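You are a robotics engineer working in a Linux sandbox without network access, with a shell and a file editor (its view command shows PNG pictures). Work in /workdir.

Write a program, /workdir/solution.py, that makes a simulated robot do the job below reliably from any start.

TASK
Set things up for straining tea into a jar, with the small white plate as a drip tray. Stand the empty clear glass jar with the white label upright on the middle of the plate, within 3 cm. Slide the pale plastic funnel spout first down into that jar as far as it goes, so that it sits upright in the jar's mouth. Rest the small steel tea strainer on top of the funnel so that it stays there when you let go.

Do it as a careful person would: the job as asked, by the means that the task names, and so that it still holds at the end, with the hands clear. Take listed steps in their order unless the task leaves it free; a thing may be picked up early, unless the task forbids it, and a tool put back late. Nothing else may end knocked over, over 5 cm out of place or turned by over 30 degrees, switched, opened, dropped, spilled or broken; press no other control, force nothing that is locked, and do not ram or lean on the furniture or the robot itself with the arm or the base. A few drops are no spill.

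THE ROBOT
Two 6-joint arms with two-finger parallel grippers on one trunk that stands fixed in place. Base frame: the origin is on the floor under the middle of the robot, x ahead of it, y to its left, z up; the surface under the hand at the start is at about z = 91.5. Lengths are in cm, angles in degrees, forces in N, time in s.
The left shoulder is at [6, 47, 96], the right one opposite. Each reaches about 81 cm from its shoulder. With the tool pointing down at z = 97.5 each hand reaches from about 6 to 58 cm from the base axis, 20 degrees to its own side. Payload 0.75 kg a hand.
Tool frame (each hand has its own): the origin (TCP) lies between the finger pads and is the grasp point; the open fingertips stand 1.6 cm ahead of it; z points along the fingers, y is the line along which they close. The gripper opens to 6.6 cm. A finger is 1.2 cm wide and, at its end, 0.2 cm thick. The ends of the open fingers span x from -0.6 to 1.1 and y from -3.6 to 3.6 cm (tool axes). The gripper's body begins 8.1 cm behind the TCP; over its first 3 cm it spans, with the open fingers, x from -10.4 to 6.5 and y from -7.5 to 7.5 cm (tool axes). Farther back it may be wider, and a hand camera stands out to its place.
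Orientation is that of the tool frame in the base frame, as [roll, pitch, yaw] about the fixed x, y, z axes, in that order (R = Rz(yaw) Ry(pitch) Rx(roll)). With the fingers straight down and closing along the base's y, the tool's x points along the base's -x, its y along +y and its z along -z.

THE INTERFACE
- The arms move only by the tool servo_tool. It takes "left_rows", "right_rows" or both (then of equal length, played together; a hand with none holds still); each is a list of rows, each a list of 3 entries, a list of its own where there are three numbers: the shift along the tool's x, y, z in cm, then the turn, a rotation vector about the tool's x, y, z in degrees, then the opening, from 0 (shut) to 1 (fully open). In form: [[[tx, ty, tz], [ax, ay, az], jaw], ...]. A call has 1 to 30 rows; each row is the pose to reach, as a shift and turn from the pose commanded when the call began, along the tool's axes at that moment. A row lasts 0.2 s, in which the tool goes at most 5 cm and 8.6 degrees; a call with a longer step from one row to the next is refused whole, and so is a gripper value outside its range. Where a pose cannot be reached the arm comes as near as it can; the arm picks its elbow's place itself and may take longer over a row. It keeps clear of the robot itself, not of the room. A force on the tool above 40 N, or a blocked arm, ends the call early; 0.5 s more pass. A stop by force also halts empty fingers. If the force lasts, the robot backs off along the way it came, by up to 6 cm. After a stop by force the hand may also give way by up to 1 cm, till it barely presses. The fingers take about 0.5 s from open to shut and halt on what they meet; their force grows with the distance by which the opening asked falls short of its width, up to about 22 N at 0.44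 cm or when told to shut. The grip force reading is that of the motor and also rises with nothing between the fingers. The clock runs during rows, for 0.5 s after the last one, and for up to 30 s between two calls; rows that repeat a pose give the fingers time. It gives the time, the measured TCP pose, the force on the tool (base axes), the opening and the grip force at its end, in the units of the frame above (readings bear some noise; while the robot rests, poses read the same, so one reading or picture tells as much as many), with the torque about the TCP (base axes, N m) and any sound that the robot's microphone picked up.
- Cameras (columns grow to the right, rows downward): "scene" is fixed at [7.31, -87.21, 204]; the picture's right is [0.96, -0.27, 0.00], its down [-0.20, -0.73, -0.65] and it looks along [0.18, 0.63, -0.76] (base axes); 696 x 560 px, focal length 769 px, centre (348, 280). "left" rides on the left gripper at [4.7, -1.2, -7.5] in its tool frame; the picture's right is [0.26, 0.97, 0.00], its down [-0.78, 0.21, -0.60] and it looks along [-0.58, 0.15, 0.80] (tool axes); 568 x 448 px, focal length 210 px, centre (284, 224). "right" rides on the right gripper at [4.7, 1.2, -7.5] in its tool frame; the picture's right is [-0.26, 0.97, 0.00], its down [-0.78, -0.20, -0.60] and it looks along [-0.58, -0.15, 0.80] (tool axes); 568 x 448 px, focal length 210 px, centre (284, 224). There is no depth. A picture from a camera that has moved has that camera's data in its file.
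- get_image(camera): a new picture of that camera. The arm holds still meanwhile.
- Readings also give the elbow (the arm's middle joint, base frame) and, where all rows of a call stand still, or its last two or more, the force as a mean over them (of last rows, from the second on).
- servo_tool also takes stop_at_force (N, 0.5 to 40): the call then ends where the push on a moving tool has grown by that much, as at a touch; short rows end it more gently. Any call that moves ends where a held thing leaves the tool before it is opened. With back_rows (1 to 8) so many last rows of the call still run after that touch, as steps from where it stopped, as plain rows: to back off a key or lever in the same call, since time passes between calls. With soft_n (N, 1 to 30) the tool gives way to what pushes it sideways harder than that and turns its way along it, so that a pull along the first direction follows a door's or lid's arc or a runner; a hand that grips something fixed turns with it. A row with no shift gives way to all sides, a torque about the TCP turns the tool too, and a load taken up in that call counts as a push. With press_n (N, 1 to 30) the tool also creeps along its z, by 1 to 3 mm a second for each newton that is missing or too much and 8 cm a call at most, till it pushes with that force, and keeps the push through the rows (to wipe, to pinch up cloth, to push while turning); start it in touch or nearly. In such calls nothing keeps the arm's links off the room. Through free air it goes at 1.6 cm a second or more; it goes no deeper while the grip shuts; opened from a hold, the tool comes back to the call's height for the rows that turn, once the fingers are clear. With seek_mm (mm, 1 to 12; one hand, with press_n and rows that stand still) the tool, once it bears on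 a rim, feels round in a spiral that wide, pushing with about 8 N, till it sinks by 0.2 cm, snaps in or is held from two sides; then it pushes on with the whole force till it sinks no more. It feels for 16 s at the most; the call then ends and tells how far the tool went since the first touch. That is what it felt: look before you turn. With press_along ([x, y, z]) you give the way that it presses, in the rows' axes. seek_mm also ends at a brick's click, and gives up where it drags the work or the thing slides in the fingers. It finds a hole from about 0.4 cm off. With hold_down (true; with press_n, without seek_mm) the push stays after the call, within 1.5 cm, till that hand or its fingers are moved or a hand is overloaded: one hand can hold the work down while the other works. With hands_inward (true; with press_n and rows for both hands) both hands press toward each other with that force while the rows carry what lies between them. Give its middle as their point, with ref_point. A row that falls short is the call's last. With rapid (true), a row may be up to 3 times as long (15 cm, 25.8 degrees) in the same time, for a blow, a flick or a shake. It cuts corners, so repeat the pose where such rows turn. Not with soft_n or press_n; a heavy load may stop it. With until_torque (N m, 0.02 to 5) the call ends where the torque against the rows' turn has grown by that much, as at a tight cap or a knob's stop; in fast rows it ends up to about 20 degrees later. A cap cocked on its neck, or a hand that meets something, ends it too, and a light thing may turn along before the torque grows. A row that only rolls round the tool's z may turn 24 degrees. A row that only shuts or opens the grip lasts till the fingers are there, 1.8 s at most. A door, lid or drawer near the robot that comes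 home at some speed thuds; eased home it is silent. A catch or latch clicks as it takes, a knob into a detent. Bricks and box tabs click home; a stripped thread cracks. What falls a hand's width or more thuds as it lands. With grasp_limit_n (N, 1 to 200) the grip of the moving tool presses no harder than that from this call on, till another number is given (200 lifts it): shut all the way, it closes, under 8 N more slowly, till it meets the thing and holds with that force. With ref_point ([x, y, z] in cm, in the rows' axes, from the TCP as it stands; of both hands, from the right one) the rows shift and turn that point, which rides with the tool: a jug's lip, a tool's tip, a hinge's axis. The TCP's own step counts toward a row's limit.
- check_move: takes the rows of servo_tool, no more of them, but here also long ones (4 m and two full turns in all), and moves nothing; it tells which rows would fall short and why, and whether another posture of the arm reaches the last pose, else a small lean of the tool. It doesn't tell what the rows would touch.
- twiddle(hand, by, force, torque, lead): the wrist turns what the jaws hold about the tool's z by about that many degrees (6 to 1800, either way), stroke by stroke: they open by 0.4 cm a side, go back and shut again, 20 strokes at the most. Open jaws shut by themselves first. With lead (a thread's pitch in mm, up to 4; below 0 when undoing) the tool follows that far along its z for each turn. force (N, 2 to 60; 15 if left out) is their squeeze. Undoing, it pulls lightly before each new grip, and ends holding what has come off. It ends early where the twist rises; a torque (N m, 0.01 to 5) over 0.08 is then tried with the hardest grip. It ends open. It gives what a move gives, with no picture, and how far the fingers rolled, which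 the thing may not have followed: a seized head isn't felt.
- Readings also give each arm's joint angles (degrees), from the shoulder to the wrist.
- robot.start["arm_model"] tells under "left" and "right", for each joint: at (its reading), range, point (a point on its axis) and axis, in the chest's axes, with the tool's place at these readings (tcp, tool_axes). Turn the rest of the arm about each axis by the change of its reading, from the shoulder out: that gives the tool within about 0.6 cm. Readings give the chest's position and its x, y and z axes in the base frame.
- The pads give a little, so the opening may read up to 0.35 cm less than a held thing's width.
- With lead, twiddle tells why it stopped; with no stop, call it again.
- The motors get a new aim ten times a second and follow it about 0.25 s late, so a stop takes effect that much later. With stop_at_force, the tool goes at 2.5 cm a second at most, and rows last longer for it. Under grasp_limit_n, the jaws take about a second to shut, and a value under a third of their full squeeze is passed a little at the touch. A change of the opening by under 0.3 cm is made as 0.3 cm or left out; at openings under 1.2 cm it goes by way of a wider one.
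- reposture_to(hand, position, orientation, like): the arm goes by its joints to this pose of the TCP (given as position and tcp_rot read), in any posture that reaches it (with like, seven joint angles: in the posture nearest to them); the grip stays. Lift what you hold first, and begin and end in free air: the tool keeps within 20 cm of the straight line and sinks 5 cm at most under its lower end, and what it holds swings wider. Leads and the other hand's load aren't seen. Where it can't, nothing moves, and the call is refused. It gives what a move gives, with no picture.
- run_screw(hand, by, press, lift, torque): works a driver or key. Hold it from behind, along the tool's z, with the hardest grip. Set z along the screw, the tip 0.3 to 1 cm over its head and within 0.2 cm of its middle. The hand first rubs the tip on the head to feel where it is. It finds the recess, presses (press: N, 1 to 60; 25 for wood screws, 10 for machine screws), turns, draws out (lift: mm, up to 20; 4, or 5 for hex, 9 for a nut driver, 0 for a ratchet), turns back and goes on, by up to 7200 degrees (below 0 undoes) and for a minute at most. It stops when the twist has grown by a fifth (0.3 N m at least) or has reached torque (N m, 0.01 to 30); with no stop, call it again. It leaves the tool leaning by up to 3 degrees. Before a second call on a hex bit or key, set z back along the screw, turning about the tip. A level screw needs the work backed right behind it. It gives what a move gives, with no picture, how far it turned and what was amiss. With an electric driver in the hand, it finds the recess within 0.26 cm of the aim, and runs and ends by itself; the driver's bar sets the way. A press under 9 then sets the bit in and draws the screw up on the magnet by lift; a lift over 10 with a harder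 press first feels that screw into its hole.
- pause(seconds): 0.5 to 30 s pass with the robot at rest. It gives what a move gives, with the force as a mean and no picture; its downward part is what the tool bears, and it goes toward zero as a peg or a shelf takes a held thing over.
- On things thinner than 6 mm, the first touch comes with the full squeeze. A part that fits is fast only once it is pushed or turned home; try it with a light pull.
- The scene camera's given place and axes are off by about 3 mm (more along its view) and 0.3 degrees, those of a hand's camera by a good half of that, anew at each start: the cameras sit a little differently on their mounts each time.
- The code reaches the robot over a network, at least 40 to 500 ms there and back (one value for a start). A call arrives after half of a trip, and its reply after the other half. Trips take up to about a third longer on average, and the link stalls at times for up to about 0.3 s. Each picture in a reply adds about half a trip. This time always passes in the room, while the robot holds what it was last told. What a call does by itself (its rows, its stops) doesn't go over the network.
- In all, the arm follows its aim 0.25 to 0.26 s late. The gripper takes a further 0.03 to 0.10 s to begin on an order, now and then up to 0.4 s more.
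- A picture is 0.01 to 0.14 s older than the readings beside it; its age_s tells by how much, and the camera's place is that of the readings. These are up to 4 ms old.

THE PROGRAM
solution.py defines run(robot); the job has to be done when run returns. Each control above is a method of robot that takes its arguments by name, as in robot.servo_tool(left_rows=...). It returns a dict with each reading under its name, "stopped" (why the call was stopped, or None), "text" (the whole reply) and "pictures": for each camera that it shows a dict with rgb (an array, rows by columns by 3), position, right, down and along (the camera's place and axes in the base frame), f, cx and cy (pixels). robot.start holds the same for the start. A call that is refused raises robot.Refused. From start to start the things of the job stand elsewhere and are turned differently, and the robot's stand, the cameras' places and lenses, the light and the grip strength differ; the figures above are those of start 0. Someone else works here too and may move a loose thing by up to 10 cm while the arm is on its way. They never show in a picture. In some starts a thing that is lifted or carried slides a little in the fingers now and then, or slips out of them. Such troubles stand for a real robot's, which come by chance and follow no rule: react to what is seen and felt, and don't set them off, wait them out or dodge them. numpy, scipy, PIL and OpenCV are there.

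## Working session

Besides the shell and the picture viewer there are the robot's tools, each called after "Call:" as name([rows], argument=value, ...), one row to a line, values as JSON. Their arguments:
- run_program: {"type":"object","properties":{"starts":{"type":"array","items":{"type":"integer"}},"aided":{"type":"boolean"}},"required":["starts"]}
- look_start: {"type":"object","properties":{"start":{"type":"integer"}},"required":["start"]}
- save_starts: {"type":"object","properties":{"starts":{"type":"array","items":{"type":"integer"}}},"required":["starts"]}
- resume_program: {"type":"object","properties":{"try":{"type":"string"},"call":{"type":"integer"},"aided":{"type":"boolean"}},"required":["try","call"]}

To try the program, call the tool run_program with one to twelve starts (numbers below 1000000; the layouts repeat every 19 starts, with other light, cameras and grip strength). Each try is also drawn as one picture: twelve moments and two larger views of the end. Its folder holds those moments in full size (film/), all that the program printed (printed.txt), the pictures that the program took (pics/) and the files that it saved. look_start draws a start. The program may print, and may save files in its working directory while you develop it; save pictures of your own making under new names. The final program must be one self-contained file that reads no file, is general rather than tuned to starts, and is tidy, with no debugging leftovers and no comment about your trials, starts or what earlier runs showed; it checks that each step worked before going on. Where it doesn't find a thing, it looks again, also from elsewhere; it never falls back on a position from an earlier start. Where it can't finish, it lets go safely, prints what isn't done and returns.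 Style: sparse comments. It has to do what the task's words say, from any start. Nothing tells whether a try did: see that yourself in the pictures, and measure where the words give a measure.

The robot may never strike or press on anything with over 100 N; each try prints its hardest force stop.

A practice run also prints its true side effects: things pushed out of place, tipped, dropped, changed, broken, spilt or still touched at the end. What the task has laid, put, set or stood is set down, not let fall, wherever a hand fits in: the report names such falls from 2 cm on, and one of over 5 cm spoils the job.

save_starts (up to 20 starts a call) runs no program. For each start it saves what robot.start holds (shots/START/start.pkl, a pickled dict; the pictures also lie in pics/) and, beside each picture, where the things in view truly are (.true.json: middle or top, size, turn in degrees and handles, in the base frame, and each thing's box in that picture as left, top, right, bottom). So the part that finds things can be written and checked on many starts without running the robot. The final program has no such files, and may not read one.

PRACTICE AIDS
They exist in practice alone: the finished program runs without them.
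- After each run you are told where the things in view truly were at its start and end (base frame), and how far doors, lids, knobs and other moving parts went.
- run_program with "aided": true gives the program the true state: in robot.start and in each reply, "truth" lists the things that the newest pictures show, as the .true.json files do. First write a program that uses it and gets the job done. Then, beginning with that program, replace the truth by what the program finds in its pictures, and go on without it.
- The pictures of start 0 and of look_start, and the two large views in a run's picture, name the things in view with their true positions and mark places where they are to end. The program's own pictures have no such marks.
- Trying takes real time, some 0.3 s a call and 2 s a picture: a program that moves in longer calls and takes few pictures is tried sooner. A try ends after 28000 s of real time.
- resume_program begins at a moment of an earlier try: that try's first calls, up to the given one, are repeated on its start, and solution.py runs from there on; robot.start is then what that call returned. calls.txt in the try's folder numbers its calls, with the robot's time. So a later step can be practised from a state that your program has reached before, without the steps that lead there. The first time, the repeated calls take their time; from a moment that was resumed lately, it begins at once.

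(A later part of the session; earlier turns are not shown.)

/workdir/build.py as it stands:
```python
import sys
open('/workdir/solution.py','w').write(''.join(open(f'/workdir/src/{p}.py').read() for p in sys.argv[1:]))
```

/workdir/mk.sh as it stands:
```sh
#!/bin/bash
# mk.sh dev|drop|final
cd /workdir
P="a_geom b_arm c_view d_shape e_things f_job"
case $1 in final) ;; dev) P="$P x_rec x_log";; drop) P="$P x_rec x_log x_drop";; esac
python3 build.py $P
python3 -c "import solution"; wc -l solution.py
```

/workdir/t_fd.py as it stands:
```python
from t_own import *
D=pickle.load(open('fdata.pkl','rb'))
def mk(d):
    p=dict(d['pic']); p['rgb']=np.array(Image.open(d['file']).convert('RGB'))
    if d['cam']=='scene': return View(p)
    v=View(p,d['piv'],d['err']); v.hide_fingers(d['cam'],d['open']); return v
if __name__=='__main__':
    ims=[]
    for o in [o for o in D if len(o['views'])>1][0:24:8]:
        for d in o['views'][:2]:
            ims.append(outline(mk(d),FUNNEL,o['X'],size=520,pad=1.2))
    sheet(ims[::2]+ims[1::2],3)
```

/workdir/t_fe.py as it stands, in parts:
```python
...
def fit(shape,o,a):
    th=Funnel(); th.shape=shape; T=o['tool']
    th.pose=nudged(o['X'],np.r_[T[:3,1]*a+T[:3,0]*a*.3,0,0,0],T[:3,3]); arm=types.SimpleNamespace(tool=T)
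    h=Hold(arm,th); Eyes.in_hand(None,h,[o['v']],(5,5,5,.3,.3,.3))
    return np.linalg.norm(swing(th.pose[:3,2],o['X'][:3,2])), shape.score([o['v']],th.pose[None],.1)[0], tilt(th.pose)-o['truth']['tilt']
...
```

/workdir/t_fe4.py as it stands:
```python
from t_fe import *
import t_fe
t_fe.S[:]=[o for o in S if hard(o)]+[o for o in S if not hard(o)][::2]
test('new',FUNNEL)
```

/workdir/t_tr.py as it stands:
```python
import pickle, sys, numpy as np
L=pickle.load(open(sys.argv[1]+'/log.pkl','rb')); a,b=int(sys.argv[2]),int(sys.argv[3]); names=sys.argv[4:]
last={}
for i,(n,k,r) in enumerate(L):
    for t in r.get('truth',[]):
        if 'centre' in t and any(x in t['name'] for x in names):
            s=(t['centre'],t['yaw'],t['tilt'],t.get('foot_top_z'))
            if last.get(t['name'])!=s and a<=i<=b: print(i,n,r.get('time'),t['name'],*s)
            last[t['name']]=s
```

```bash
cd /workdir; sed -i 's/Hold(arm,th)/Hold(arm,th,1)/' t_fe.py; python3 t_fe4.py; cat /tmp/a.txt | tail -14; ./mk.sh drop; python3 -c "print([ (s,s%19) for s in (1001,3604,4605,32,51,70)])"
```

```text
new hard [ 7.  3.  5. 11.  3. 15.  8.  3.  7.  6.  1.  3.  8.  8.  5.  5.] sc 0.37 | easy [0.9 2.5 2.6] sc 0.58 tilt 0.4 1.2
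14_start3 2 True [0.6, 0.6, 0.6, 0.6, 0.08] [0.59, 0.58, 0.56, -0. | move [-0.12 -0.16  0.14] tilt 1 was 1 true 0
14_start7 7 True [3.12, 3.11, 3.1, 0.05, 0.03] [3.32, 0.01, 0.0, 0.0, | move [ 0.04 -0.07  0.04] tilt 1 was 0 true 0
14_start7 2 True [1.37, 1.37, 1.36, 1.36, 1.35] [1.45, 1.43, 1.36, -0. | move [-0.04 -0.01  0.09] tilt 1 was 1 true 0
14_start7 2 True [0.7, 0.7, 0.7, 0.16, -0.01] [0.7, 0.65, 0.65, -0.0 | move [ 0.03 -0.1   0.1 ] tilt 1 was 2 true 0
14_start7 2 True [0.61, 0.61, 0.6, 0.09, -0.03] [0.59, 0.58, 0.58, 0.0 | move [-0.04 -0.14  0.1 ] tilt 1 was 1 true 0
14_start7 2 True [0.62, 0.62, 0.61, 0.13, 0.13] [0.61, 0.59, -0.13, -0 | move [-0.02 -0.15  0.09] tilt 1 was 1 true 0
start4605 7 True [2.92, 0.11, 0.1, 0.03, -0.14] [3.3, 0.05, 0.02, -0.0 | move [ 0.13 -0.06  0.  ] tilt 1 was 0 true 0
start4605 2 True [1.53, 1.52, 1.52, 1.49, 0.05] [1.69, 1.69, 1.68, 1.6 | move [-0.04  0.02  0.08] tilt 1 was 1 true 0
start4605 2 True [1.42, 1.42, 1.42, 1.42, 0.21] [1.54, 1.54, 1.53, 1.5 | move [ 0.04 -0.07  0.05] tilt 1 was 1 true 0
start4605 2 True [1.37, 1.36, 0.24, 0.24, 0.23] [1.48, 1.48, 1.48, 0.3 | move [ 0.07 -0.14  0.02] tilt 1 was 0 true 0
start4605 2 True [0.52, 0.51, 0.5, 0.5, 0.49] [0.85, 0.82, 0.81, 0.6 | move [-0.08  0.28  0.47] tilt 13 was 19 true 11
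start4605 2 True [0.52, 0.5, 0.49, 0.49, 0.48] [0.82, 0.81, 0.67, 0.6 | move [0.01 0.1  0.22] tilt 18 was 20 true 11
start4605 2 True [0.51, 0.51, 0.5, 0.46, 0.33] [0.8, 0.66, 0.65, 0.38 | move [0.05 0.07 0.16] tilt 18 was 20 true 11
start4605 2 True [0.52, 0.51, 0.51, 0.48, 0.47] [0.82, 0.79, 0.78, 0.6 | move [-0.02  0.15  0.33] tilt 17 was 21 true 11
1265 solution.py
[(1001, 13), (3604, 13), (4605, 7), (32, 13), (51, 13), (70, 13)]
```

Call:
run_program(starts=[1001,3604,4605,32,28,30,31], aided=true)

```text
start 1001: the program ran to its end; ended at 420 s after 198 calls; force stops 0; side effects: none; picture: runs/018_start1001/film.png
truly, at the start (base frame, cm): glass jar middle [47.1, 19.5, 96.7], turned -91.0 degrees; side plate middle [41.0, 0.0, 92.0], turned -90.0 degrees; funnel middle [46.0, -18.0, 99.0], turned -90.0 degrees; glass jar top [47.1, 19.5, 91.4], turned -91.0 degrees; tea strainer middle [36.0, 26.9, 93.4], turned 76.0 degrees; front left ring knob middle [31.4, -45.2, 81.2], turned to 0.0 degrees (shut 0.0, open 180.0); front right ring knob middle [31.4, -52.4, 81.2], turned to 0.0 degrees (shut 0.0, open 180.0); rear left ring knob middle [31.4, -59.6, 81.2], turned to 0.0 degrees (shut 0.0, open 180.0); scouring sponge middle [53.0, 31.0, 92.4]; blender plug middle [56.2, 5.7, 92.7], turned -58.0 degrees; tomato middle [60.4, 27.4, 95.4], turned 110.0 degrees; tumbler middle [46.0, -18.0, 95.6], turned -90.0 degrees; apricot middle [59.3, 31.6, 94.9], turned -90.0 degrees; rear right ring knob middle [31.4, -66.8, 81.2], turned to 0.0 degrees (shut 0.0, open 180.0); lime middle [64.6, 21.2, 96.0], turned -89.0 degrees; tomato middle [71.0, 20.2, 112.2], turned 9.0 degrees
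truly, at the end (base frame, cm): glass jar middle [41.0, -0.2, 97.3], turned -89.0 degrees; side plate middle [41.0, 0.0, 92.0], turned -90.0 degrees; funnel middle [41.7, -0.2, 99.6], turned -87.0 degrees; glass jar top [41.0, -0.2, 92.0], turned -89.0 degrees; tea strainer middle [38.1, 2.9, 106.2], turned -49.0 degrees; rear left ring knob middle [31.4, -59.6, 81.2], turned to 0.0 degrees (shut 0.0, open 180.0); rear right ring knob middle [31.4, -66.8, 81.2], turned to 0.0 degrees (shut 0.0, open 180.0); front right ring knob middle [31.4, -52.4, 81.2], turned to 0.0 degrees (shut 0.0, open 180.0); oven heat knob middle [31.4, -74.0, 81.2], turned to 0.0 degrees (shut 0.0, open 220.0); front left ring knob middle [31.4, -45.2, 81.2], turned to 0.0 degrees (shut 0.0, open 180.0); oven lamp knob middle [31.4, -81.2, 81.2], turned to 0.0 degrees (shut 0.0, open 60.0)
truly, parts that move: front left ring knob turns from 0 (shut) to 180 (open) degrees: 0 at the start, 0 to 0 on the way, 0 at the end; front right ring knob turns from 0 (shut) to 180 (open) degrees: 0 at the start, 0 to 0 on the way, 0 at the end; rear left ring knob turns from 0 (shut) to 180 (open) degrees: 0 at the start, 0 to 0 on the way, 0 at the end; rear right ring knob turns from 0 (shut) to 180 (open) degrees: 0 at the start, 0 to 0 on the way, 0 at the end; oven heat knob turns from 0 (shut) to 220 (open) degrees: 0 at the start, 0 to 0 on the way, 0 at the end; oven lamp knob turns from 0 (shut) to 60 (open) degrees: 0 at the start, 0 to 0 on the way, 0 at the end; utensil drawer slides from 0 (shut) to 370 (open) mm: 0 at the start, 0 to 0 on the way, 0 at the end; blender button slides from 0 (shut) to 2 (open) mm: -0 at the start, -0 to -0 on the way, -0 at the end
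tilts [0, 0, 7, 11]

start 3604: the program ran to its end; ended at 490 s after 210 calls; force stops 0; side effects: none; picture: runs/018_start3604/film.png
truly, at the start (base frame, cm): glass jar middle [47.1, 19.5, 96.7], turned -91.0 degrees; side plate middle [41.0, 0.0, 92.0], turned -90.0 degrees; funnel middle [46.0, -18.0, 99.0], turned -90.0 degrees; glass jar top [47.1, 19.5, 91.4], turned -91.0 degrees; tea strainer middle [36.0, 26.9, 93.4], turned 76.0 degrees; front left ring knob middle [31.4, -45.2, 81.2], turned to 0.0 degrees (shut 0.0, open 180.0); front right ring knob middle [31.4, -52.4, 81.2], turned to 0.0 degrees (shut 0.0, open 180.0); rear left ring knob middle [31.4, -59.6, 81.2], turned to 0.0 degrees (shut 0.0, open 180.0); scouring sponge middle [53.0, 31.0, 92.4]; blender plug middle [56.2, 5.7, 92.7], turned -58.0 degrees; tomato middle [60.4, 27.4, 95.4], turned 110.0 degrees; tumbler middle [46.0, -18.0, 95.6], turned -90.0 degrees; apricot middle [59.3, 31.6, 94.9], turned -90.0 degrees; rear right ring knob middle [31.4, -66.8, 81.2], turned to 0.0 degrees (shut 0.0, open 180.0); lime middle [64.6, 21.2, 96.0], turned -89.0 degrees; tomato middle [70.7, 14.0, 112.0], turned 61.0 degrees
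truly, at the end (base frame, cm): glass jar middle [41.1, -0.2, 97.3], turned -91.0 degrees; side plate middle [41.0, 0.0, 92.0], turned -90.0 degrees; funnel middle [41.6, -0.4, 99.6], turned 54.0 degrees; glass jar top [41.1, -0.2, 92.0], turned -91.0 degrees; tea strainer middle [37.1, 2.7, 106.0], turned -41.0 degrees; rear left ring knob middle [31.4, -59.6, 81.2], turned to 0.0 degrees (shut 0.0, open 180.0); rear right ring knob middle [31.4, -66.8, 81.2], turned to 0.0 degrees (shut 0.0, open 180.0); front right ring knob middle [31.4, -52.4, 81.2], turned to 0.0 degrees (shut 0.0, open 180.0); oven heat knob middle [31.4, -74.0, 81.2], turned to 0.0 degrees (shut 0.0, open 220.0); front left ring knob middle [31.4, -45.2, 81.2], turned to 0.0 degrees (shut 0.0, open 180.0); oven lamp knob middle [31.4, -81.2, 81.2], turned to 0.0 degrees (shut 0.0, open 60.0); teapot lid middle [57.8, 71.6, 92.5], turned -80.0 degrees
truly, parts that move: front left ring knob turns from 0 (shut) to 180 (open) degrees: 0 at the start, 0 to 0 on the way, 0 at the end; front right ring knob turns from 0 (shut) to 180 (open) degrees: 0 at the start, 0 to 0 on the way, 0 at the end; rear left ring knob turns from 0 (shut) to 180 (open) degrees: 0 at the start, 0 to 0 on the way, 0 at the end; rear right ring knob turns from 0 (shut) to 180 (open) degrees: 0 at the start, 0 to 0 on the way, 0 at the end; oven heat knob turns from 0 (shut) to 220 (open) degrees: 0 at the start, 0 to 0 on the way, 0 at the end; oven lamp knob turns from 0 (shut) to 60 (open) degrees: 0 at the start, 0 to 0 on the way, 0 at the end; utensil drawer slides from 0 (shut) to 370 (open) mm: 0 at the start, 0 to 0 on the way, 0 at the end; blender button slides from 0 (shut) to 2 (open) mm: -0 at the start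, -0 to -0 on the way, -0 at the end
Trying again: the funnel slipped.
Trying again: the strainer is not where it was.
tilts [0, 0, 6, 8]

start 4605: the program ran to its end; ended at 379 s after 166 calls; force stops 1, the hardest at 40 N; side effects: none; picture: runs/018_start4605/film.png
truly, at the start (base frame, cm): glass jar middle [46.8, 22.7, 96.7], turned 43.0 degrees; side plate middle [41.0, 5.0, 92.0], turned -90.0 degrees; funnel middle [46.0, -13.0, 99.0], turned -90.0 degrees; glass jar top [46.8, 22.7, 91.4], turned 43.0 degrees; tea strainer middle [36.0, 27.0, 93.4], turned -90.0 degrees; front right ring knob middle [31.4, -47.4, 81.2], turned to 0.0 degrees (shut 0.0, open 180.0); front left ring knob middle [31.4, -40.2, 81.2], turned to 0.0 degrees (shut 0.0, open 180.0); rear left ring knob middle [31.4, -54.6, 81.2], turned to 0.0 degrees (shut 0.0, open 180.0); rear right ring knob middle [31.4, -61.8, 81.2], turned to 0.0 degrees (shut 0.0, open 180.0); blender plug middle [56.2, 10.7, 92.7], turned -58.0 degrees; scouring sponge middle [53.0, 36.0, 92.4]; oven heat knob middle [31.4, -69.0, 81.2], turned to 0.0 degrees (shut 0.0, open 220.0); tomato middle [60.4, 32.4, 95.4], turned 110.0 degrees; tomato middle [70.7, 19.0, 112.0], turned 61.0 degrees; apricot middle [59.3, 36.6, 94.9], turned -90.0 degrees; cooling rack middle [67.8, -59.7, 95.7], turned -90.0 degrees
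truly, at the end (base frame, cm): glass jar middle [41.1, 5.2, 97.3], turned 47.0 degrees; side plate middle [41.0, 5.0, 92.0], turned -90.0 degrees; funnel middle [41.1, 5.1, 99.6], turned -98.0 degrees; glass jar top [41.1, 5.2, 92.0], turned 47.0 degrees; tea strainer middle [39.3, 9.0, 106.4], turned -69.0 degrees; rear right ring knob middle [31.4, -61.8, 81.2], turned to 0.0 degrees (shut 0.0, open 180.0); rear left ring knob middle [31.4, -54.6, 81.2], turned to 0.0 degrees (shut 0.0, open 180.0); oven heat knob middle [31.4, -69.0, 81.2], turned to 0.0 degrees (shut 0.0, open 220.0); front right ring knob middle [31.4, -47.4, 81.2], turned to 0.0 degrees (shut 0.0, open 180.0); oven lamp knob middle [31.4, -76.2, 81.2], turned to 0.0 degrees (shut 0.0, open 60.0); front left ring knob middle [31.4, -40.2, 81.2], turned to 0.0 degrees (shut 0.0, open 180.0)
truly, parts that move: front right ring knob turns from 0 (shut) to 180 (open) degrees: 0 at the start, 0 to 0 on the way, 0 at the end; front left ring knob turns from 0 (shut) to 180 (open) degrees: 0 at the start, 0 to 0 on the way, 0 at the end; rear left ring knob turns from 0 (shut) to 180 (open) degrees: 0 at the start, 0 to 0 on the way, 0 at the end; rear right ring knob turns from 0 (shut) to 180 (open) degrees: 0 at the start, 0 to 0 on the way, 0 at the end; oven heat knob turns from 0 (shut) to 220 (open) degrees: 0 at the start, 0 to 0 on the way, 0 at the end; oven lamp knob turns from 0 (shut) to 60 (open) degrees: 0 at the start, 0 to 0 on the way, 0 at the end; utensil drawer slides from 0 (shut) to 370 (open) mm: 0 at the start, 0 to 0 on the way, 0 at the end; blender button slides from 0 (shut) to 2 (open) mm: -0 at the start, -0 to -0 on the way, -0 at the end
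Trying again: the strainer slipped.
Trying again: stopped in row 2 (left hand): the force on the tool passed its limit at 40 N (the readings are from after the stop).
tilts [0, 0, 2, 12]

start 32: the program ran to its end; ended at 328 s after 128 calls; force stops 0; side effects: none; picture: runs/018_start32/film.png
truly, at the start (base frame, cm): glass jar middle [47.1, 19.5, 96.7], turned -91.0 degrees; side plate middle [41.0, 0.0, 92.0], turned -90.0 degrees; funnel middle [46.0, -18.0, 99.0], turned -90.0 degrees; glass jar top [47.1, 19.5, 91.4], turned -91.0 degrees; tea strainer middle [36.0, 26.9, 93.4], turned 76.0 degrees; front left ring knob middle [31.4, -45.2, 81.2], turned to 0.0 degrees (shut 0.0, open 180.0); front right ring knob middle [31.4, -52.4, 81.2], turned to 0.0 degrees (shut 0.0, open 180.0); rear left ring knob middle [31.4, -59.6, 81.2], turned to 0.0 degrees (shut 0.0, open 180.0); scouring sponge middle [53.0, 31.0, 92.4]; tumbler middle [46.0, -18.0, 95.6], turned -90.0 degrees; tomato middle [60.4, 27.4, 95.4], turned 110.0 degrees; rear right ring knob middle [31.4, -66.8, 81.2], turned to 0.0 degrees (shut 0.0, open 180.0); apricot middle [59.3, 31.6, 94.9], turned -90.0 degrees; blender plug middle [56.2, 5.7, 92.7], turned -58.0 degrees; lime middle [64.6, 21.2, 96.0], turned -89.0 degrees; tomato middle [71.0, 20.2, 112.2], turned 9.0 degrees
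truly, at the end (base frame, cm): glass jar middle [41.0, -0.3, 97.3], turned -90.0 degrees; side plate middle [41.0, 0.0, 92.0], turned -90.0 degrees; funnel middle [41.0, -0.1, 99.6], turned -92.0 degrees; glass jar top [41.0, -0.3, 92.0], turned -90.0 degrees; tea strainer middle [37.8, 2.2, 106.6], turned -42.0 degrees; rear left ring knob middle [31.4, -59.6, 81.2], turned to 0.0 degrees (shut 0.0, open 180.0); rear right ring knob middle [31.4, -66.8, 81.2], turned to 0.0 degrees (shut 0.0, open 180.0); front right ring knob middle [31.4, -52.4, 81.2], turned to 0.0 degrees (shut 0.0, open 180.0); oven heat knob middle [31.4, -74.0, 81.2], turned to 0.0 degrees (shut 0.0, open 220.0); front left ring knob middle [31.4, -45.2, 81.2], turned to 0.0 degrees (shut 0.0, open 180.0); oven lamp knob middle [31.4, -81.2, 81.2], turned to 0.0 degrees (shut 0.0, open 60.0)
truly, parts that move: front left ring knob turns from 0 (shut) to 180 (open) degrees: 0 at the start, 0 to 0 on the way, 0 at the end; front right ring knob turns from 0 (shut) to 180 (open) degrees: 0 at the start, 0 to 0 on the way, 0 at the end; rear left ring knob turns from 0 (shut) to 180 (open) degrees: 0 at the start, 0 to 0 on the way, 0 at the end; rear right ring knob turns from 0 (shut) to 180 (open) degrees: 0 at the start, 0 to 0 on the way, 0 at the end; oven heat knob turns from 0 (shut) to 220 (open) degrees: 0 at the start, 0 to 0 on the way, 0 at the end; oven lamp knob turns from 0 (shut) to 60 (open) degrees: 0 at the start, 0 to 0 on the way, 0 at the end; utensil drawer slides from 0 (shut) to 370 (open) mm: 0 at the start, 0 to 0 on the way, 0 at the end; blender button slides from 0 (shut) to 2 (open) mm: -0 at the start, -0 to -0 on the way, -0 at the end
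Trying again: the strainer is not where it was.
tilts [0, 0, 2, 15]

start 28: the program ran to its end; ended at 453 s after 188 calls; force stops 0; side effects: none; picture: runs/018_start28/film.png
truly, at the start (base frame, cm): glass jar middle [47.2, 17.6, 96.7], turned 179.0 degrees; side plate middle [41.0, 0.0, 92.0], turned -90.0 degrees; funnel middle [46.0, -18.0, 99.0], turned -90.0 degrees; tea strainer middle [35.2, 25.5, 93.4], turned -96.0 degrees; front left ring knob middle [31.4, -45.2, 81.2], turned to 0.0 degrees (shut 0.0, open 180.0); front right ring knob middle [31.4, -52.4, 81.2], turned to 0.0 degrees (shut 0.0, open 180.0); rear left ring knob middle [31.4, -59.6, 81.2], turned to 0.0 degrees (shut 0.0, open 180.0); tumbler middle [46.0, -18.0, 95.6], turned -90.0 degrees; rear right ring knob middle [31.4, -66.8, 81.2], turned to 0.0 degrees (shut 0.0, open 180.0); blender plug middle [56.2, 5.7, 92.7], turned -58.0 degrees; scouring sponge middle [53.0, 31.0, 92.4]; tomato middle [60.4, 27.4, 95.4], turned 110.0 degrees; oven heat knob middle [31.4, -74.0, 81.2], turned to 0.0 degrees (shut 0.0, open 220.0); cooling rack middle [67.8, -64.7, 95.7], turned -90.0 degrees
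truly, at the end (base frame, cm): glass jar middle [40.8, 0.1, 97.3], turned 146.0 degrees; side plate middle [40.9, -0.1, 92.0], turned -89.0 degrees; funnel middle [40.2, -1.0, 99.8], turned -107.0 degrees; glass jar top [40.8, 0.1, 92.0], turned 146.0 degrees; tea strainer middle [42.0, 5.2, 105.6], turned -105.0 degrees; rear left ring knob middle [31.4, -59.6, 81.2], turned to 0.0 degrees (shut 0.0, open 180.0); front right ring knob middle [31.4, -52.4, 81.2], turned to 0.0 degrees (shut 0.0, open 180.0); rear right ring knob middle [31.4, -66.8, 81.2], turned to 0.0 degrees (shut 0.0, open 180.0); front left ring knob middle [31.4, -45.2, 81.2], turned to 0.0 degrees (shut 0.0, open 180.0); oven heat knob middle [31.4, -74.0, 81.2], turned to 0.0 degrees (shut 0.0, open 220.0); oven lamp knob middle [31.4, -81.2, 81.2], turned to 0.0 degrees (shut 0.0, open 60.0)
truly, parts that move: front left ring knob turns from 0 (shut) to 180 (open) degrees: 0 at the start, 0 to 0 on the way, 0 at the end; front right ring knob turns from 0 (shut) to 180 (open) degrees: 0 at the start, 0 to 0 on the way, 0 at the end; rear left ring knob turns from 0 (shut) to 180 (open) degrees: 0 at the start, 0 to 0 on the way, 0 at the end; rear right ring knob turns from 0 (shut) to 180 (open) degrees: 0 at the start, 0 to 0 on the way, 0 at the end; oven heat knob turns from 0 (shut) to 220 (open) degrees: 0 at the start, 0 to 0 on the way, 0 at the end; oven lamp knob turns from 0 (shut) to 60 (open) degrees: 0 at the start, 0 to 0 on the way, 0 at the end; utensil drawer slides from 0 (shut) to 370 (open) mm: 0 at the start, 0 to 0 on the way, 0 at the end; blender button slides from 0 (shut) to 2 (open) mm: -0 at the start, -0 to -0 on the way, -0 at the end
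Trying again: the jar is not where it was.
Trying again: the strainer slipped.
Trying again: the funnel is out of reach.
Trying again: the funnel is out of reach.
Trying again: the funnel is out of reach.
Stopping: the funnel is out of reach.
Not done: the funnel does not sit upright in the jar.
Not done: the strainer does not rest on the upright funnel.
tilts [0, 0, 12, 7]

start 30: the program ran to its end; ended at 309 s after 145 calls; force stops 0; side effects: none; picture: runs/018_start30/film.png
truly, at the start (base frame, cm): glass jar middle [42.7, 31.5, 96.7], turned 3.0 degrees; side plate middle [39.5, 9.2, 92.0], turned -177.0 degrees; funnel middle [46.0, -8.0, 99.0], turned -90.0 degrees; glass jar top [42.7, 31.5, 91.4], turned 3.0 degrees; tea strainer middle [33.8, 31.0, 93.4], turned -89.0 degrees; rear left ring knob middle [31.4, -49.6, 81.2], turned to 0.0 degrees (shut 0.0, open 180.0); front right ring knob middle [31.4, -42.4, 81.2], turned to 0.0 degrees (shut 0.0, open 180.0); rear right ring knob middle [31.4, -56.8, 81.2], turned to 0.0 degrees (shut 0.0, open 180.0); scouring sponge middle [53.0, 41.0, 92.4]; front left ring knob middle [31.4, -35.2, 81.2], turned to 0.0 degrees (shut 0.0, open 180.0); blender plug middle [56.2, 15.7, 92.7], turned -58.0 degrees; tomato middle [60.4, 37.4, 95.4], turned 110.0 degrees; oven heat knob middle [31.4, -64.0, 81.2], turned to 0.0 degrees (shut 0.0, open 220.0); apricot middle [59.3, 41.6, 94.9], turned -90.0 degrees; tomato middle [70.7, 24.0, 112.0], turned 61.0 degrees; tomato middle [71.0, 30.2, 112.2], turned 9.0 degrees
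truly, at the end (base frame, cm): glass jar middle [40.2, 9.7, 97.3], turned 13.0 degrees; side plate middle [39.5, 9.2, 92.0], turned -177.0 degrees; funnel middle [40.4, 9.7, 99.6], turned -70.0 degrees; glass jar top [40.2, 9.7, 92.0], turned 13.0 degrees; tea strainer middle [37.7, 12.9, 106.5], turned -51.0 degrees; rear right ring knob middle [31.4, -56.8, 81.2], turned to 0.0 degrees (shut 0.0, open 180.0); oven heat knob middle [31.4, -64.0, 81.2], turned to 0.0 degrees (shut 0.0, open 220.0); rear left ring knob middle [31.4, -49.6, 81.2], turned to 0.0 degrees (shut 0.0, open 180.0); oven lamp knob middle [31.4, -71.2, 81.2], turned to 0.0 degrees (shut 0.0, open 60.0); front right ring knob middle [31.4, -42.4, 81.2], turned to 0.0 degrees (shut 0.0, open 180.0); front left ring knob middle [31.4, -35.2, 81.2], turned to 0.0 degrees (shut 0.0, open 180.0)
truly, parts that move: rear left ring knob turns from 0 (shut) to 180 (open) degrees: 0 at the start, 0 to 0 on the way, 0 at the end; front right ring knob turns from 0 (shut) to 180 (open) degrees: 0 at the start, 0 to 0 on the way, 0 at the end; rear right ring knob turns from 0 (shut) to 180 (open) degrees: 0 at the start, 0 to 0 on the way, 0 at the end; front left ring knob turns from 0 (shut) to 180 (open) degrees: 0 at the start, 0 to 0 on the way, 0 at the end; oven heat knob turns from 0 (shut) to 220 (open) degrees: 0 at the start, 0 to 0 on the way, 0 at the end; oven lamp knob turns from 0 (shut) to 60 (open) degrees: 0 at the start, 0 to 0 on the way, 0 at the end; utensil drawer slides from 0 (shut) to 370 (open) mm: 0 at the start, 0 to 0 on the way, 0 at the end; cutlery drawer slides from 0 (shut) to 370 (open) mm: 0 at the start, 0 to 0 on the way, 0 at the end
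Trying again: the jar is not where it was.
Trying again: the jar slipped.
tilts [0, 0, 1, 13]

start 31: the program ran to its end; ended at 287 s after 128 calls; force stops 0; side effects: none; picture: runs/018_start31/film.png
truly, at the start (base frame, cm): glass jar middle [40.4, 19.7, 96.7], turned 175.0 degrees; side plate middle [36.0, 0.0, 92.0], turned -90.0 degrees; funnel middle [41.0, -18.0, 99.0], turned -90.0 degrees; glass jar top [40.4, 19.7, 91.4], turned 175.0 degrees; tea strainer middle [31.0, 22.0, 93.4], turned -90.0 degrees; blender plug middle [51.2, 5.7, 92.7], turned -58.0 degrees; tumbler middle [41.0, -18.0, 95.6], turned -90.0 degrees; scouring sponge middle [48.0, 31.0, 92.4]; tomato middle [65.7, 14.0, 112.0], turned 61.0 degrees; tomato middle [55.4, 27.4, 95.4], turned 110.0 degrees; tomato middle [66.0, 20.2, 112.2], turned 9.0 degrees; lime middle [59.6, 21.2, 96.0], turned -89.0 degrees; cooling rack middle [62.8, -64.7, 95.7], turned -90.0 degrees; salt lid middle [57.8, -11.2, 104.8], turned -142.0 degrees; apricot middle [54.3, 31.6, 94.9], turned -90.0 degrees; rye loaf middle [65.0, -64.6, 103.0]
truly, at the end (base frame, cm): glass jar middle [36.3, 0.5, 97.3], turned 179.0 degrees; side plate middle [36.0, 0.0, 92.0], turned -90.0 degrees; funnel middle [36.3, 0.3, 99.6], turned -88.0 degrees; tea strainer middle [34.3, 4.0, 106.5], turned -59.0 degrees; rear left ring knob middle [26.4, -59.6, 81.2], turned to 0.0 degrees (shut 0.0, open 180.0); rear right ring knob middle [26.4, -66.8, 81.2], turned to 0.0 degrees (shut 0.0, open 180.0); front right ring knob middle [26.4, -52.4, 81.2], turned to 0.0 degrees (shut 0.0, open 180.0); oven heat knob middle [26.4, -74.0, 81.2], turned to 0.0 degrees (shut 0.0, open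 220.0); front left ring knob middle [26.4, -45.2, 81.2], turned to 0.0 degrees (shut 0.0, open 180.0); oven lamp knob middle [26.4, -81.2, 81.2], turned to 0.0 degrees (shut 0.0, open 60.0); teapot lid middle [52.8, 71.6, 92.5], turned -80.0 degrees
truly, parts that move: front left ring knob turns from 0 (shut) to 180 (open) degrees: 0 at the start, 0 to 0 on the way, 0 at the end; front right ring knob turns from 0 (shut) to 180 (open) degrees: 0 at the start, 0 to 0 on the way, 0 at the end; rear left ring knob turns from 0 (shut) to 180 (open) degrees: 0 at the start, 0 to 0 on the way, 0 at the end; utensil drawer slides from 0 (shut) to 370 (open) mm: 0 at the start, 0 to 0 on the way, 0 at the end; blender button slides from 0 (shut) to 2 (open) mm: -0 at the start, -0 to -0 on the way, -0 at the end; cutlery drawer slides from 0 (shut) to 370 (open) mm: 0 at the start, 0 to 0 on the way, 0 at the end; rear right ring knob turns from 0 (shut) to 180 (open) degrees: 0 at the start, 0 to 0 on the way, 0 at the end; oven heat knob turns from 0 (shut) to 220 (open) degrees: 0 at the start, 0 to 0 on the way, 0 at the end
Trying again: the strainer is not where it was.
tilts [0, 0, 1, 12]
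```

```bash
cd /workdir; grep -v "  pic" runs/018_start28/log.txt | sed -n '/PLAN strainer/,$p' | cut -c1-190 | head -75
```

```text
PLAN strainer left [-7.   0.   0.5] z [-0.08 -0.65 -0.76] 0s
go 93 left t214.5 n1 [35.77 33.57 99.95] err [-0.28  0.03 -0.19] slack 7.8 F [ 1. -0.  5.] o 6.59  
  search True [0.48, 0.44, 0.18, 0.16, 0.16, 0.14] [0.38 0.1 ] strainer [34.31 20.8  94.56] yaw -97 up [ 0. 17.] ask 3 | d [-0.31 -0.1  -0.35] yaw -96.0 tilt 0 2s
  follow True 0.38 [0.38] strainer [34.31 20.85 94.57] yaw -97 up [ 0. 17.] ask 3 | d [-0.31 -0.05 -0.35] yaw -96.0 tilt 0
go 96 left t218.6 n1 [35.37 30.58 96.06] err [ 0.    0.11 -0.01] slack 5.7 F [1. 2. 7.] o 4.6  
  search True [0.35, 0.34, 0.2, 0.15, 0.15, 0.14] [0.32 0.03] strainer [34.39 20.8  94.69] yaw -97 up [ 2. 16.] ask 2 | d [-0.28 -0.06 -0.15] yaw -96.0 tilt 0 2s
  follow True 0.32 [0.32] strainer [34.39 20.82 94.69] yaw -97 up [ 2. 16.] ask 2 | d [-0.27 -0.05 -0.15] yaw -96.0 tilt 0
go 99 left t223.2 n2 [35.22 27.51 93.33] err [ 0.03 -0.12  0.11] slack 5.6 F [2. 1. 7.] o 4.6  
go 100 left t224.3 n1 [35.09 27.62 93.06] err [-0.1  -0.01 -0.16] slack 5.6 F [ 4. -1.  4.] o 4.6  
GRIP 101 left 0 1.64 32.9
go 102 left t227.4 n1 [35.07 27.61 97.12] err [-0.07 -0.03  0.06] slack 6.5 F [  1.  -2. -10.] o 1.64  
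  in_hand True 0.23 [0.23] 0.23 strainer [34.26 20.72 98.63] yaw -97 up [-3. 14.] ask 5 | d [-0.25 -0.09  0.  ] yaw -96.0 tilt 2
go 104 right t234.5 n1 [ 33.02 -10.68 120.36] err [-0.16 -0.18 -0.66] slack 5.8 F [ -9. -14. -12.] o 6.59  
go 107 left t243.2 n3 [ 39.58   6.11 110.85] err [ 0.22 -0.25 -1.25] slack 2.9 F [ 17. -18.  10.] o 1.62  
  in_hand True 0.24 [0.24] 0.24 strainer [ 40.77  -0.78 109.57] yaw -80 up [-4. -6.] ask 21 | d [-0.06 -0.38 -0.25] yaw -81.0 tilt 18
  in_hand True 0.33 [ 0.23  0.1  -0.  ] 0.33 strainer [ 40.78  -0.52 109.81] yaw -80 up [-4. -5.] ask 19 | d [-0.07 -0.12 -0.24] yaw -81.0 tilt 18
  follow True 1.01 [0.34 0.57 0.1 ] funnel [ 40.76  -0.2  106.33] yaw 0 up [ 1. -0.] ask 1 | d [-0.11 -0.18 -0.07] yaw -101.0 tilt 1
go 112 left t253.5 n2 [ 39.51   6.08 108.48] err [-0.02 -0.08  0.08] slack 3.9 F [ 16. -14.   6.] o 1.62  
  in_hand True 0.26 [0.26] 0.26 strainer [ 40.71  -0.9  108.08] yaw -80 up [-1. -2.] ask 17 | d [-0.12 -0.19 -0.21] yaw -82.0 tilt 18
  in_hand True 0.35 [0.25 0.1  0.  ] 0.35 strainer [ 40.65  -0.92 108.06] yaw -81 up [ 4. -2.] ask 18 | d [-0.15 -0.21 -0.28] yaw -82.0 tilt 18
  follow True 0.86 [ 0.23  0.63 -0.  ] funnel [ 40.61  -0.39 106.56] yaw 0 up [-0. -2.] ask 2 | d [-0.18 -0.13  0.17] yaw -101.0 tilt 1
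go 116 left t262.3 n2 [ 39.4    5.6  107.13] err [-0.16 -0.17  0.16] slack 5.2 F [11. -9.  7.] o 1.62  
GRIP 117 left 0.7 4.62 0.1
go 118 left t265.5 n1 [ 39.51   8.17 112.21] err [ 0.01 -0.03  0.26] slack 4.0 F [-1. -2. -9.] o 4.62  
go 119 left t267.9 n1 [ 31.93  11.26 115.06] err [-0.44  0.23  0.21] slack 9.5 F [ 10. -12.   9.] o 6.59  
go 120 right t269.2 n1 [ 32.43 -11.78 114.45] err [ 0.16 -0.06 -0.41] slack 10.0 F [ 9. 14.  8.] o 6.59  
  follow True 1.55 [0.63 0.46 0.46] plate [40.72 -0.38 90.95] yaw -0 up [-1.  0.] ask 1 | d [-0.2  -0.27 -0.05] yaw -89.0 tilt 0
  follow True 0.74 [0.16 0.3  0.28] jar [40.59 -0.09 91.89] yaw -33 up [-0. -2.] ask 2 | d [-0.24 -0.34  0.29] yaw 146.0 tilt 0
  follow True 2.07 [0.74 0.75 0.58] funnel [ 40.61  -0.18 106.49] yaw 0 up [2. 9.] ask 9 | d [-0.23 -0.44  0.07] yaw -100.0 tilt 10
  follow True 0.65 [0.3  0.12 0.22] strainer [ 40.97  -0.29 106.68] yaw -85 up [ 4. 11.] ask 6 | d [-0.13 -0.42 -0.07] yaw -85.0 tilt 5
go 124 left t280.0 n1 [ 18.    60.46 109.74] err [ 0.    0.46 -0.26] slack 6.1 F [-4. -6. -9.] o 6.59  
go 125 right t282.2 n1 [ 30.54  -4.65 121.79] err [-0.35  0.06  0.29] slack 1.2 F [ -6. -23. -20.] o 6.59  
go 127 right t286.1 n1 [ 38.72 -11.27 121.69] err [ 0.05 -0.17  0.2 ] slack 2.8 F [-15. -13. -17.] o 6.59  
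  search True [0.72, 0.09, 0.06, 0.05, 0.01, 0.01] [0.27 0.2  0.25] strainer [ 40.65   0.12 106.81] yaw -86 up [2. 9.] ask 6 | d [-0.34  0.02  0.19] yaw -85.0 tilt 5 4s
PLAN strainer left [-7.   0.   0.5] z [-0.   -0.56 -0.83] 0s
go 130 right t297.8 n1 [ 17.92 -59.52 109.28] err [-0.08  0.48 -0.72] slack 6.8 F [-2.  5. -2.] o 6.59  
go 131 left t304.6 n1 [ 40.48  12.52 112.96] err [ 0.22  0.34 -0.72] slack 6.0 F [-15.  10. -10.] o 6.59  
  search True [0.41, 0.36, 0.33, 0.28, 0.26, 0.23] [0.4 0. ] strainer [ 40.88  -0.14 106.19] yaw -85 up [ 5. 10.] ask 7 | d [-0.26 -0.26 -0.5 ] yaw -85.0 tilt 5 3s
  follow True 0.41 [0.41] strainer [ 40.89  -0.19 106.13] yaw -85 up [ 5. 10.] ask 7 | d [-0.25 -0.31 -0.56] yaw -85.0 tilt 5
go 134 left t310.7 n1 [ 40.28   9.17 108.79] err [-0.18 -0.04 -0.08] slack 7.0 F [ 2. -1.  6.] o 4.6  
  search True [0.39, 0.3, 0.15, 0.15, 0.15, 0.14] [0.39 0.  ] strainer [ 40.94  -0.14 106.44] yaw -84 up [ 7. 11.] ask 9 | d [-0.24 -0.28 -0.31] yaw -85.0 tilt 5 3s
  follow True 0.39 [0.39] strainer [ 40.91   0.   106.49] yaw -84 up [ 7. 11.] ask 9 | d [-0.27 -0.13 -0.27] yaw -85.0 tilt 5
go 137 left t317.4 n2 [ 40.36   6.8  105.76] err [ 0.05 -0.16  0.04] slack 7.4 F [0. 0. 5.] o 4.6  
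go 139 left t319.5 n1 [ 40.27   6.9  105.59] err [-0.04 -0.06 -0.13] slack 7.4 F [-3.  1. -8.] o 4.6  
GRIP 140 left 0 1.6 32.9
go 141 left t322.6 n1 [ 40.34   7.04 110.19] err [0.01 0.1  0.51] slack 5.3 F [-16.  12. -10.] o 0.19  
!! MISHAP in move the strainer slipped
GRIP 142 left 0.7 4.6 0.0
go 143 left t326.0 n1 [ 40.91  10.2  114.06] err [ 0.07 -0.04 -0.51] slack 3.9 F [ 0. -1. -8.] o 4.6  
go 144 left t328.5 n1 [ 31.85  11.01 114.9 ] err [-0.5  -0.03  0.05] slack 9.4 F [  9. -11.   8.] o 6.59  
go 145 right t334.3 n1 [ 32.24 -12.04 114.67] err [-0.02 -0.32 -0.18] slack 10.4 F [ -9. -11.  -8.] o 6.59  
  follow True 1.71 [0.65 0.61 0.46] plate [40.71 -0.37 90.98] yaw -0 up [-1.  1.] ask 1 | d [-0.2  -0.26 -0.02] yaw -89.0 tilt 0
  follow True 0.49 [0.07 0.2  0.22] jar [40.64 -0.08 91.76] yaw -34 up [-0. -2.] ask 2 | d [-0.18 -0.38  0.16] yaw 146.0 tilt 0
go 149 left t343.8 n1 [ 17.61  60.54 109.17] err [-0.39  0.54 -0.83] slack 6.1 F [-4. -6. -9.] o 6.59  
go 150 right t345.9 n1 [ 30.31  -4.57 121.65] err [-0.3   0.02  0.02] slack 1.1 F [ -7. -22. -20.] o 6.59  
go 152 right t349.7 n1 [ 38.59 -11.05 121.69] err [ 0.17 -0.12  0.06] slack 2.7 F [-17. -13. -17.] o 6.59  
  search True [1.77, 1.77, 1.75, 1.75, 1.75, 1.74] [0.65 0.6  0.51] funnel [ 40.67  -0.04 106.57] yaw -0 up [ 6. 10.] ask 12 | d [-0.2  -0.24  0.11] yaw -107.0 tilt 12 6s
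!! MISHAP in best_grip the funnel is out of reach
go 155 left t363.4 n1 [ 32.64  11.23 114.52] err [ 0.29  0.19 -0.34] slack 9.4 F [-8.  8. -6.] o 6.59  
go 156 right t365.3 n1 [ 32.22 -11.56 114.41] err [-0.05  0.15 -0.45] slack 10.4 F [11. 12.  9.] o 6.59  
  follow True 1.65 [0.61 0.54 0.5 ] plate [40.73 -0.37 90.95] yaw -0 up [-1.  1.] ask 1 | d [-0.19 -0.26 -0.05] yaw -89.0 tilt 0
  follow True 0.47 [0.11 0.17 0.19] jar [40.71 -0.12 91.75] yaw -38 up [-1. -2.] ask 2 | d [-0.18 -0.41  0.14] yaw 146.0 tilt 0
go 160 left t375.0 n1 [ 17.89  59.58 109.58] err [-0.11 -0.42 -0.42] slack 6.1 F [ -6.  -5. -10.] o 6.59  
go 161 right t377.2 n1 [ 30.63  -4.51 121.94] err [-0.01 -0.05  0.23] slack 1.0 F [ -7. -21. -18.] o 6.59  
go 163 right t381.2 n1 [ 38.45 -11.1  121.8 ] err [-0.02 -0.3   0.09] slack 2.6 F [-16. -12. -17.] o 6.59  
  search True [1.74, 1.74, 1.73, 1.73, 1.72, 1.71] [0.64 0.59 0.51] funnel [ 40.71  -0.06 106.55] yaw -1 up [ 6. 10.] ask 12 | d [-0.2  -0.26  0.09] yaw -107.0 tilt 12 6s
!! MISHAP in best_grip the funnel is out of reach
go 166 left t394.7 n1 [ 32.46  11.22 114.52] err [ 0.1   0.18 -0.33] slack 9.4 F [-9. 10. -7.] o 6.59  
go 167 right t396.7 n1 [ 32.08 -11.6  114.56] err [-0.2   0.12 -0.3 ] slack 10.4 F [10. 13.  9.] o 6.59  
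  follow True 1.75 [0.64 0.61 0.49] plate [40.72 -0.36 90.97] yaw -0 up [-1.  1.] ask 1 | d [-0.19 -0.25 -0.03] yaw -89.0 tilt 0
  follow True 0.48 [0.1  0.17 0.21] jar [40.52 -0.03 91.88] yaw -31 up [ 1. -2.] ask 2 | d [-0.21 -0.34  0.28] yaw 146.0 tilt 0
go 171 left t405.5 n1 [ 18.08  59.38 109.1 ] err [ 0.08 -0.62 -0.9 ] slack 6.1 F [ -3.  -5. -11.] o 6.59  
go 172 right t407.7 n1 [ 30.27  -4.55 121.82] err [-0.4  -0.07  0.12] slack 1.0 F [ -6. -23. -20.] o 6.59  
go 174 right t411.6 n1 [ 38.79 -10.96 121.57] err [ 0.29 -0.14 -0.13] slack 2.6 F [-11.  -9. -11.] o 6.59  
  search True [1.79, 1.77, 1.77, 1.76, 1.76, 1.75] [0.68 0.6  0.51] funnel [ 40.69  -0.04 106.58] yaw -1 up [ 6. 10.] ask 12 | d [-0.23 -0.27  0.13] yaw -107.0 tilt 12 5s
```

```bash
cd /workdir; python3 t_tr.py runs/018_start28 100 190 strainer funnel
```

```text
101 servo_tool 225.7 tea strainer [35.2, 25.5, 93.4] -96.0 2 [90.9, 95.8]
102 servo_tool 227.4 tea strainer [35.1, 25.5, 97.4] -96.0 2 [94.9, 99.9]
104 servo_tool 234.5 tea strainer [35.2, 25.5, 97.6] -96.0 2 [95.1, 100.1]
105 servo_tool 241.3 tea strainer [40.2, 4.6, 111.0] -80.0 18 [105.8, 116.2]
107 servo_tool 243.2 tea strainer [40.0, 4.4, 110.2] -81.0 18 [105.0, 115.5]
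110 get_image None tea strainer [40.0, 4.4, 110.3] -81.0 18 [105.0, 115.5]
111 servo_tool 252.4 tea strainer [40.0, 4.1, 107.9] -82.0 18 [102.7, 113.2]
112 servo_tool 253.5 tea strainer [40.0, 4.1, 108.3] -82.0 18 [103.1, 113.5]
113 get_image None tea strainer [40.0, 4.1, 108.4] -82.0 18 [103.3, 113.6]
114 get_image None tea strainer [40.0, 4.1, 108.5] -82.0 18 [103.3, 113.6]
116 servo_tool 262.3 funnel [40.8, 0.1, 99.6] -101.0 2 [92.6, 106.6]
116 servo_tool 262.3 tea strainer [39.9, 3.5, 107.1] -81.0 15 [102.2, 111.9]
117 servo_tool 263.6 funnel [40.6, -0.8, 99.7] -100.0 10 [92.1, 107.2]
117 servo_tool 263.6 tea strainer [40.7, 4.8, 105.8] -86.0 5 [102.5, 109.0]
118 servo_tool 265.5 tea strainer [40.7, 4.9, 105.8] -85.0 5 [102.5, 109.0]
140 servo_tool 320.9 funnel [40.6, -0.9, 99.7] -100.0 10 [92.1, 107.2]
140 servo_tool 320.9 tea strainer [40.8, 4.9, 105.8] -86.0 5 [102.6, 109.0]
141 servo_tool 322.6 funnel [41.0, 0.5, 99.6] -110.0 5 [92.4, 106.9]
141 servo_tool 322.6 tea strainer [40.5, 4.9, 108.8] -75.0 88 [102.0, 115.6]
142 servo_tool 324.1 funnel [40.2, -1.0, 99.8] -107.0 12 [91.9, 107.7]
142 servo_tool 324.1 tea strainer [42.0, 5.2, 105.6] -105.0 7 [102.0, 109.1]
```

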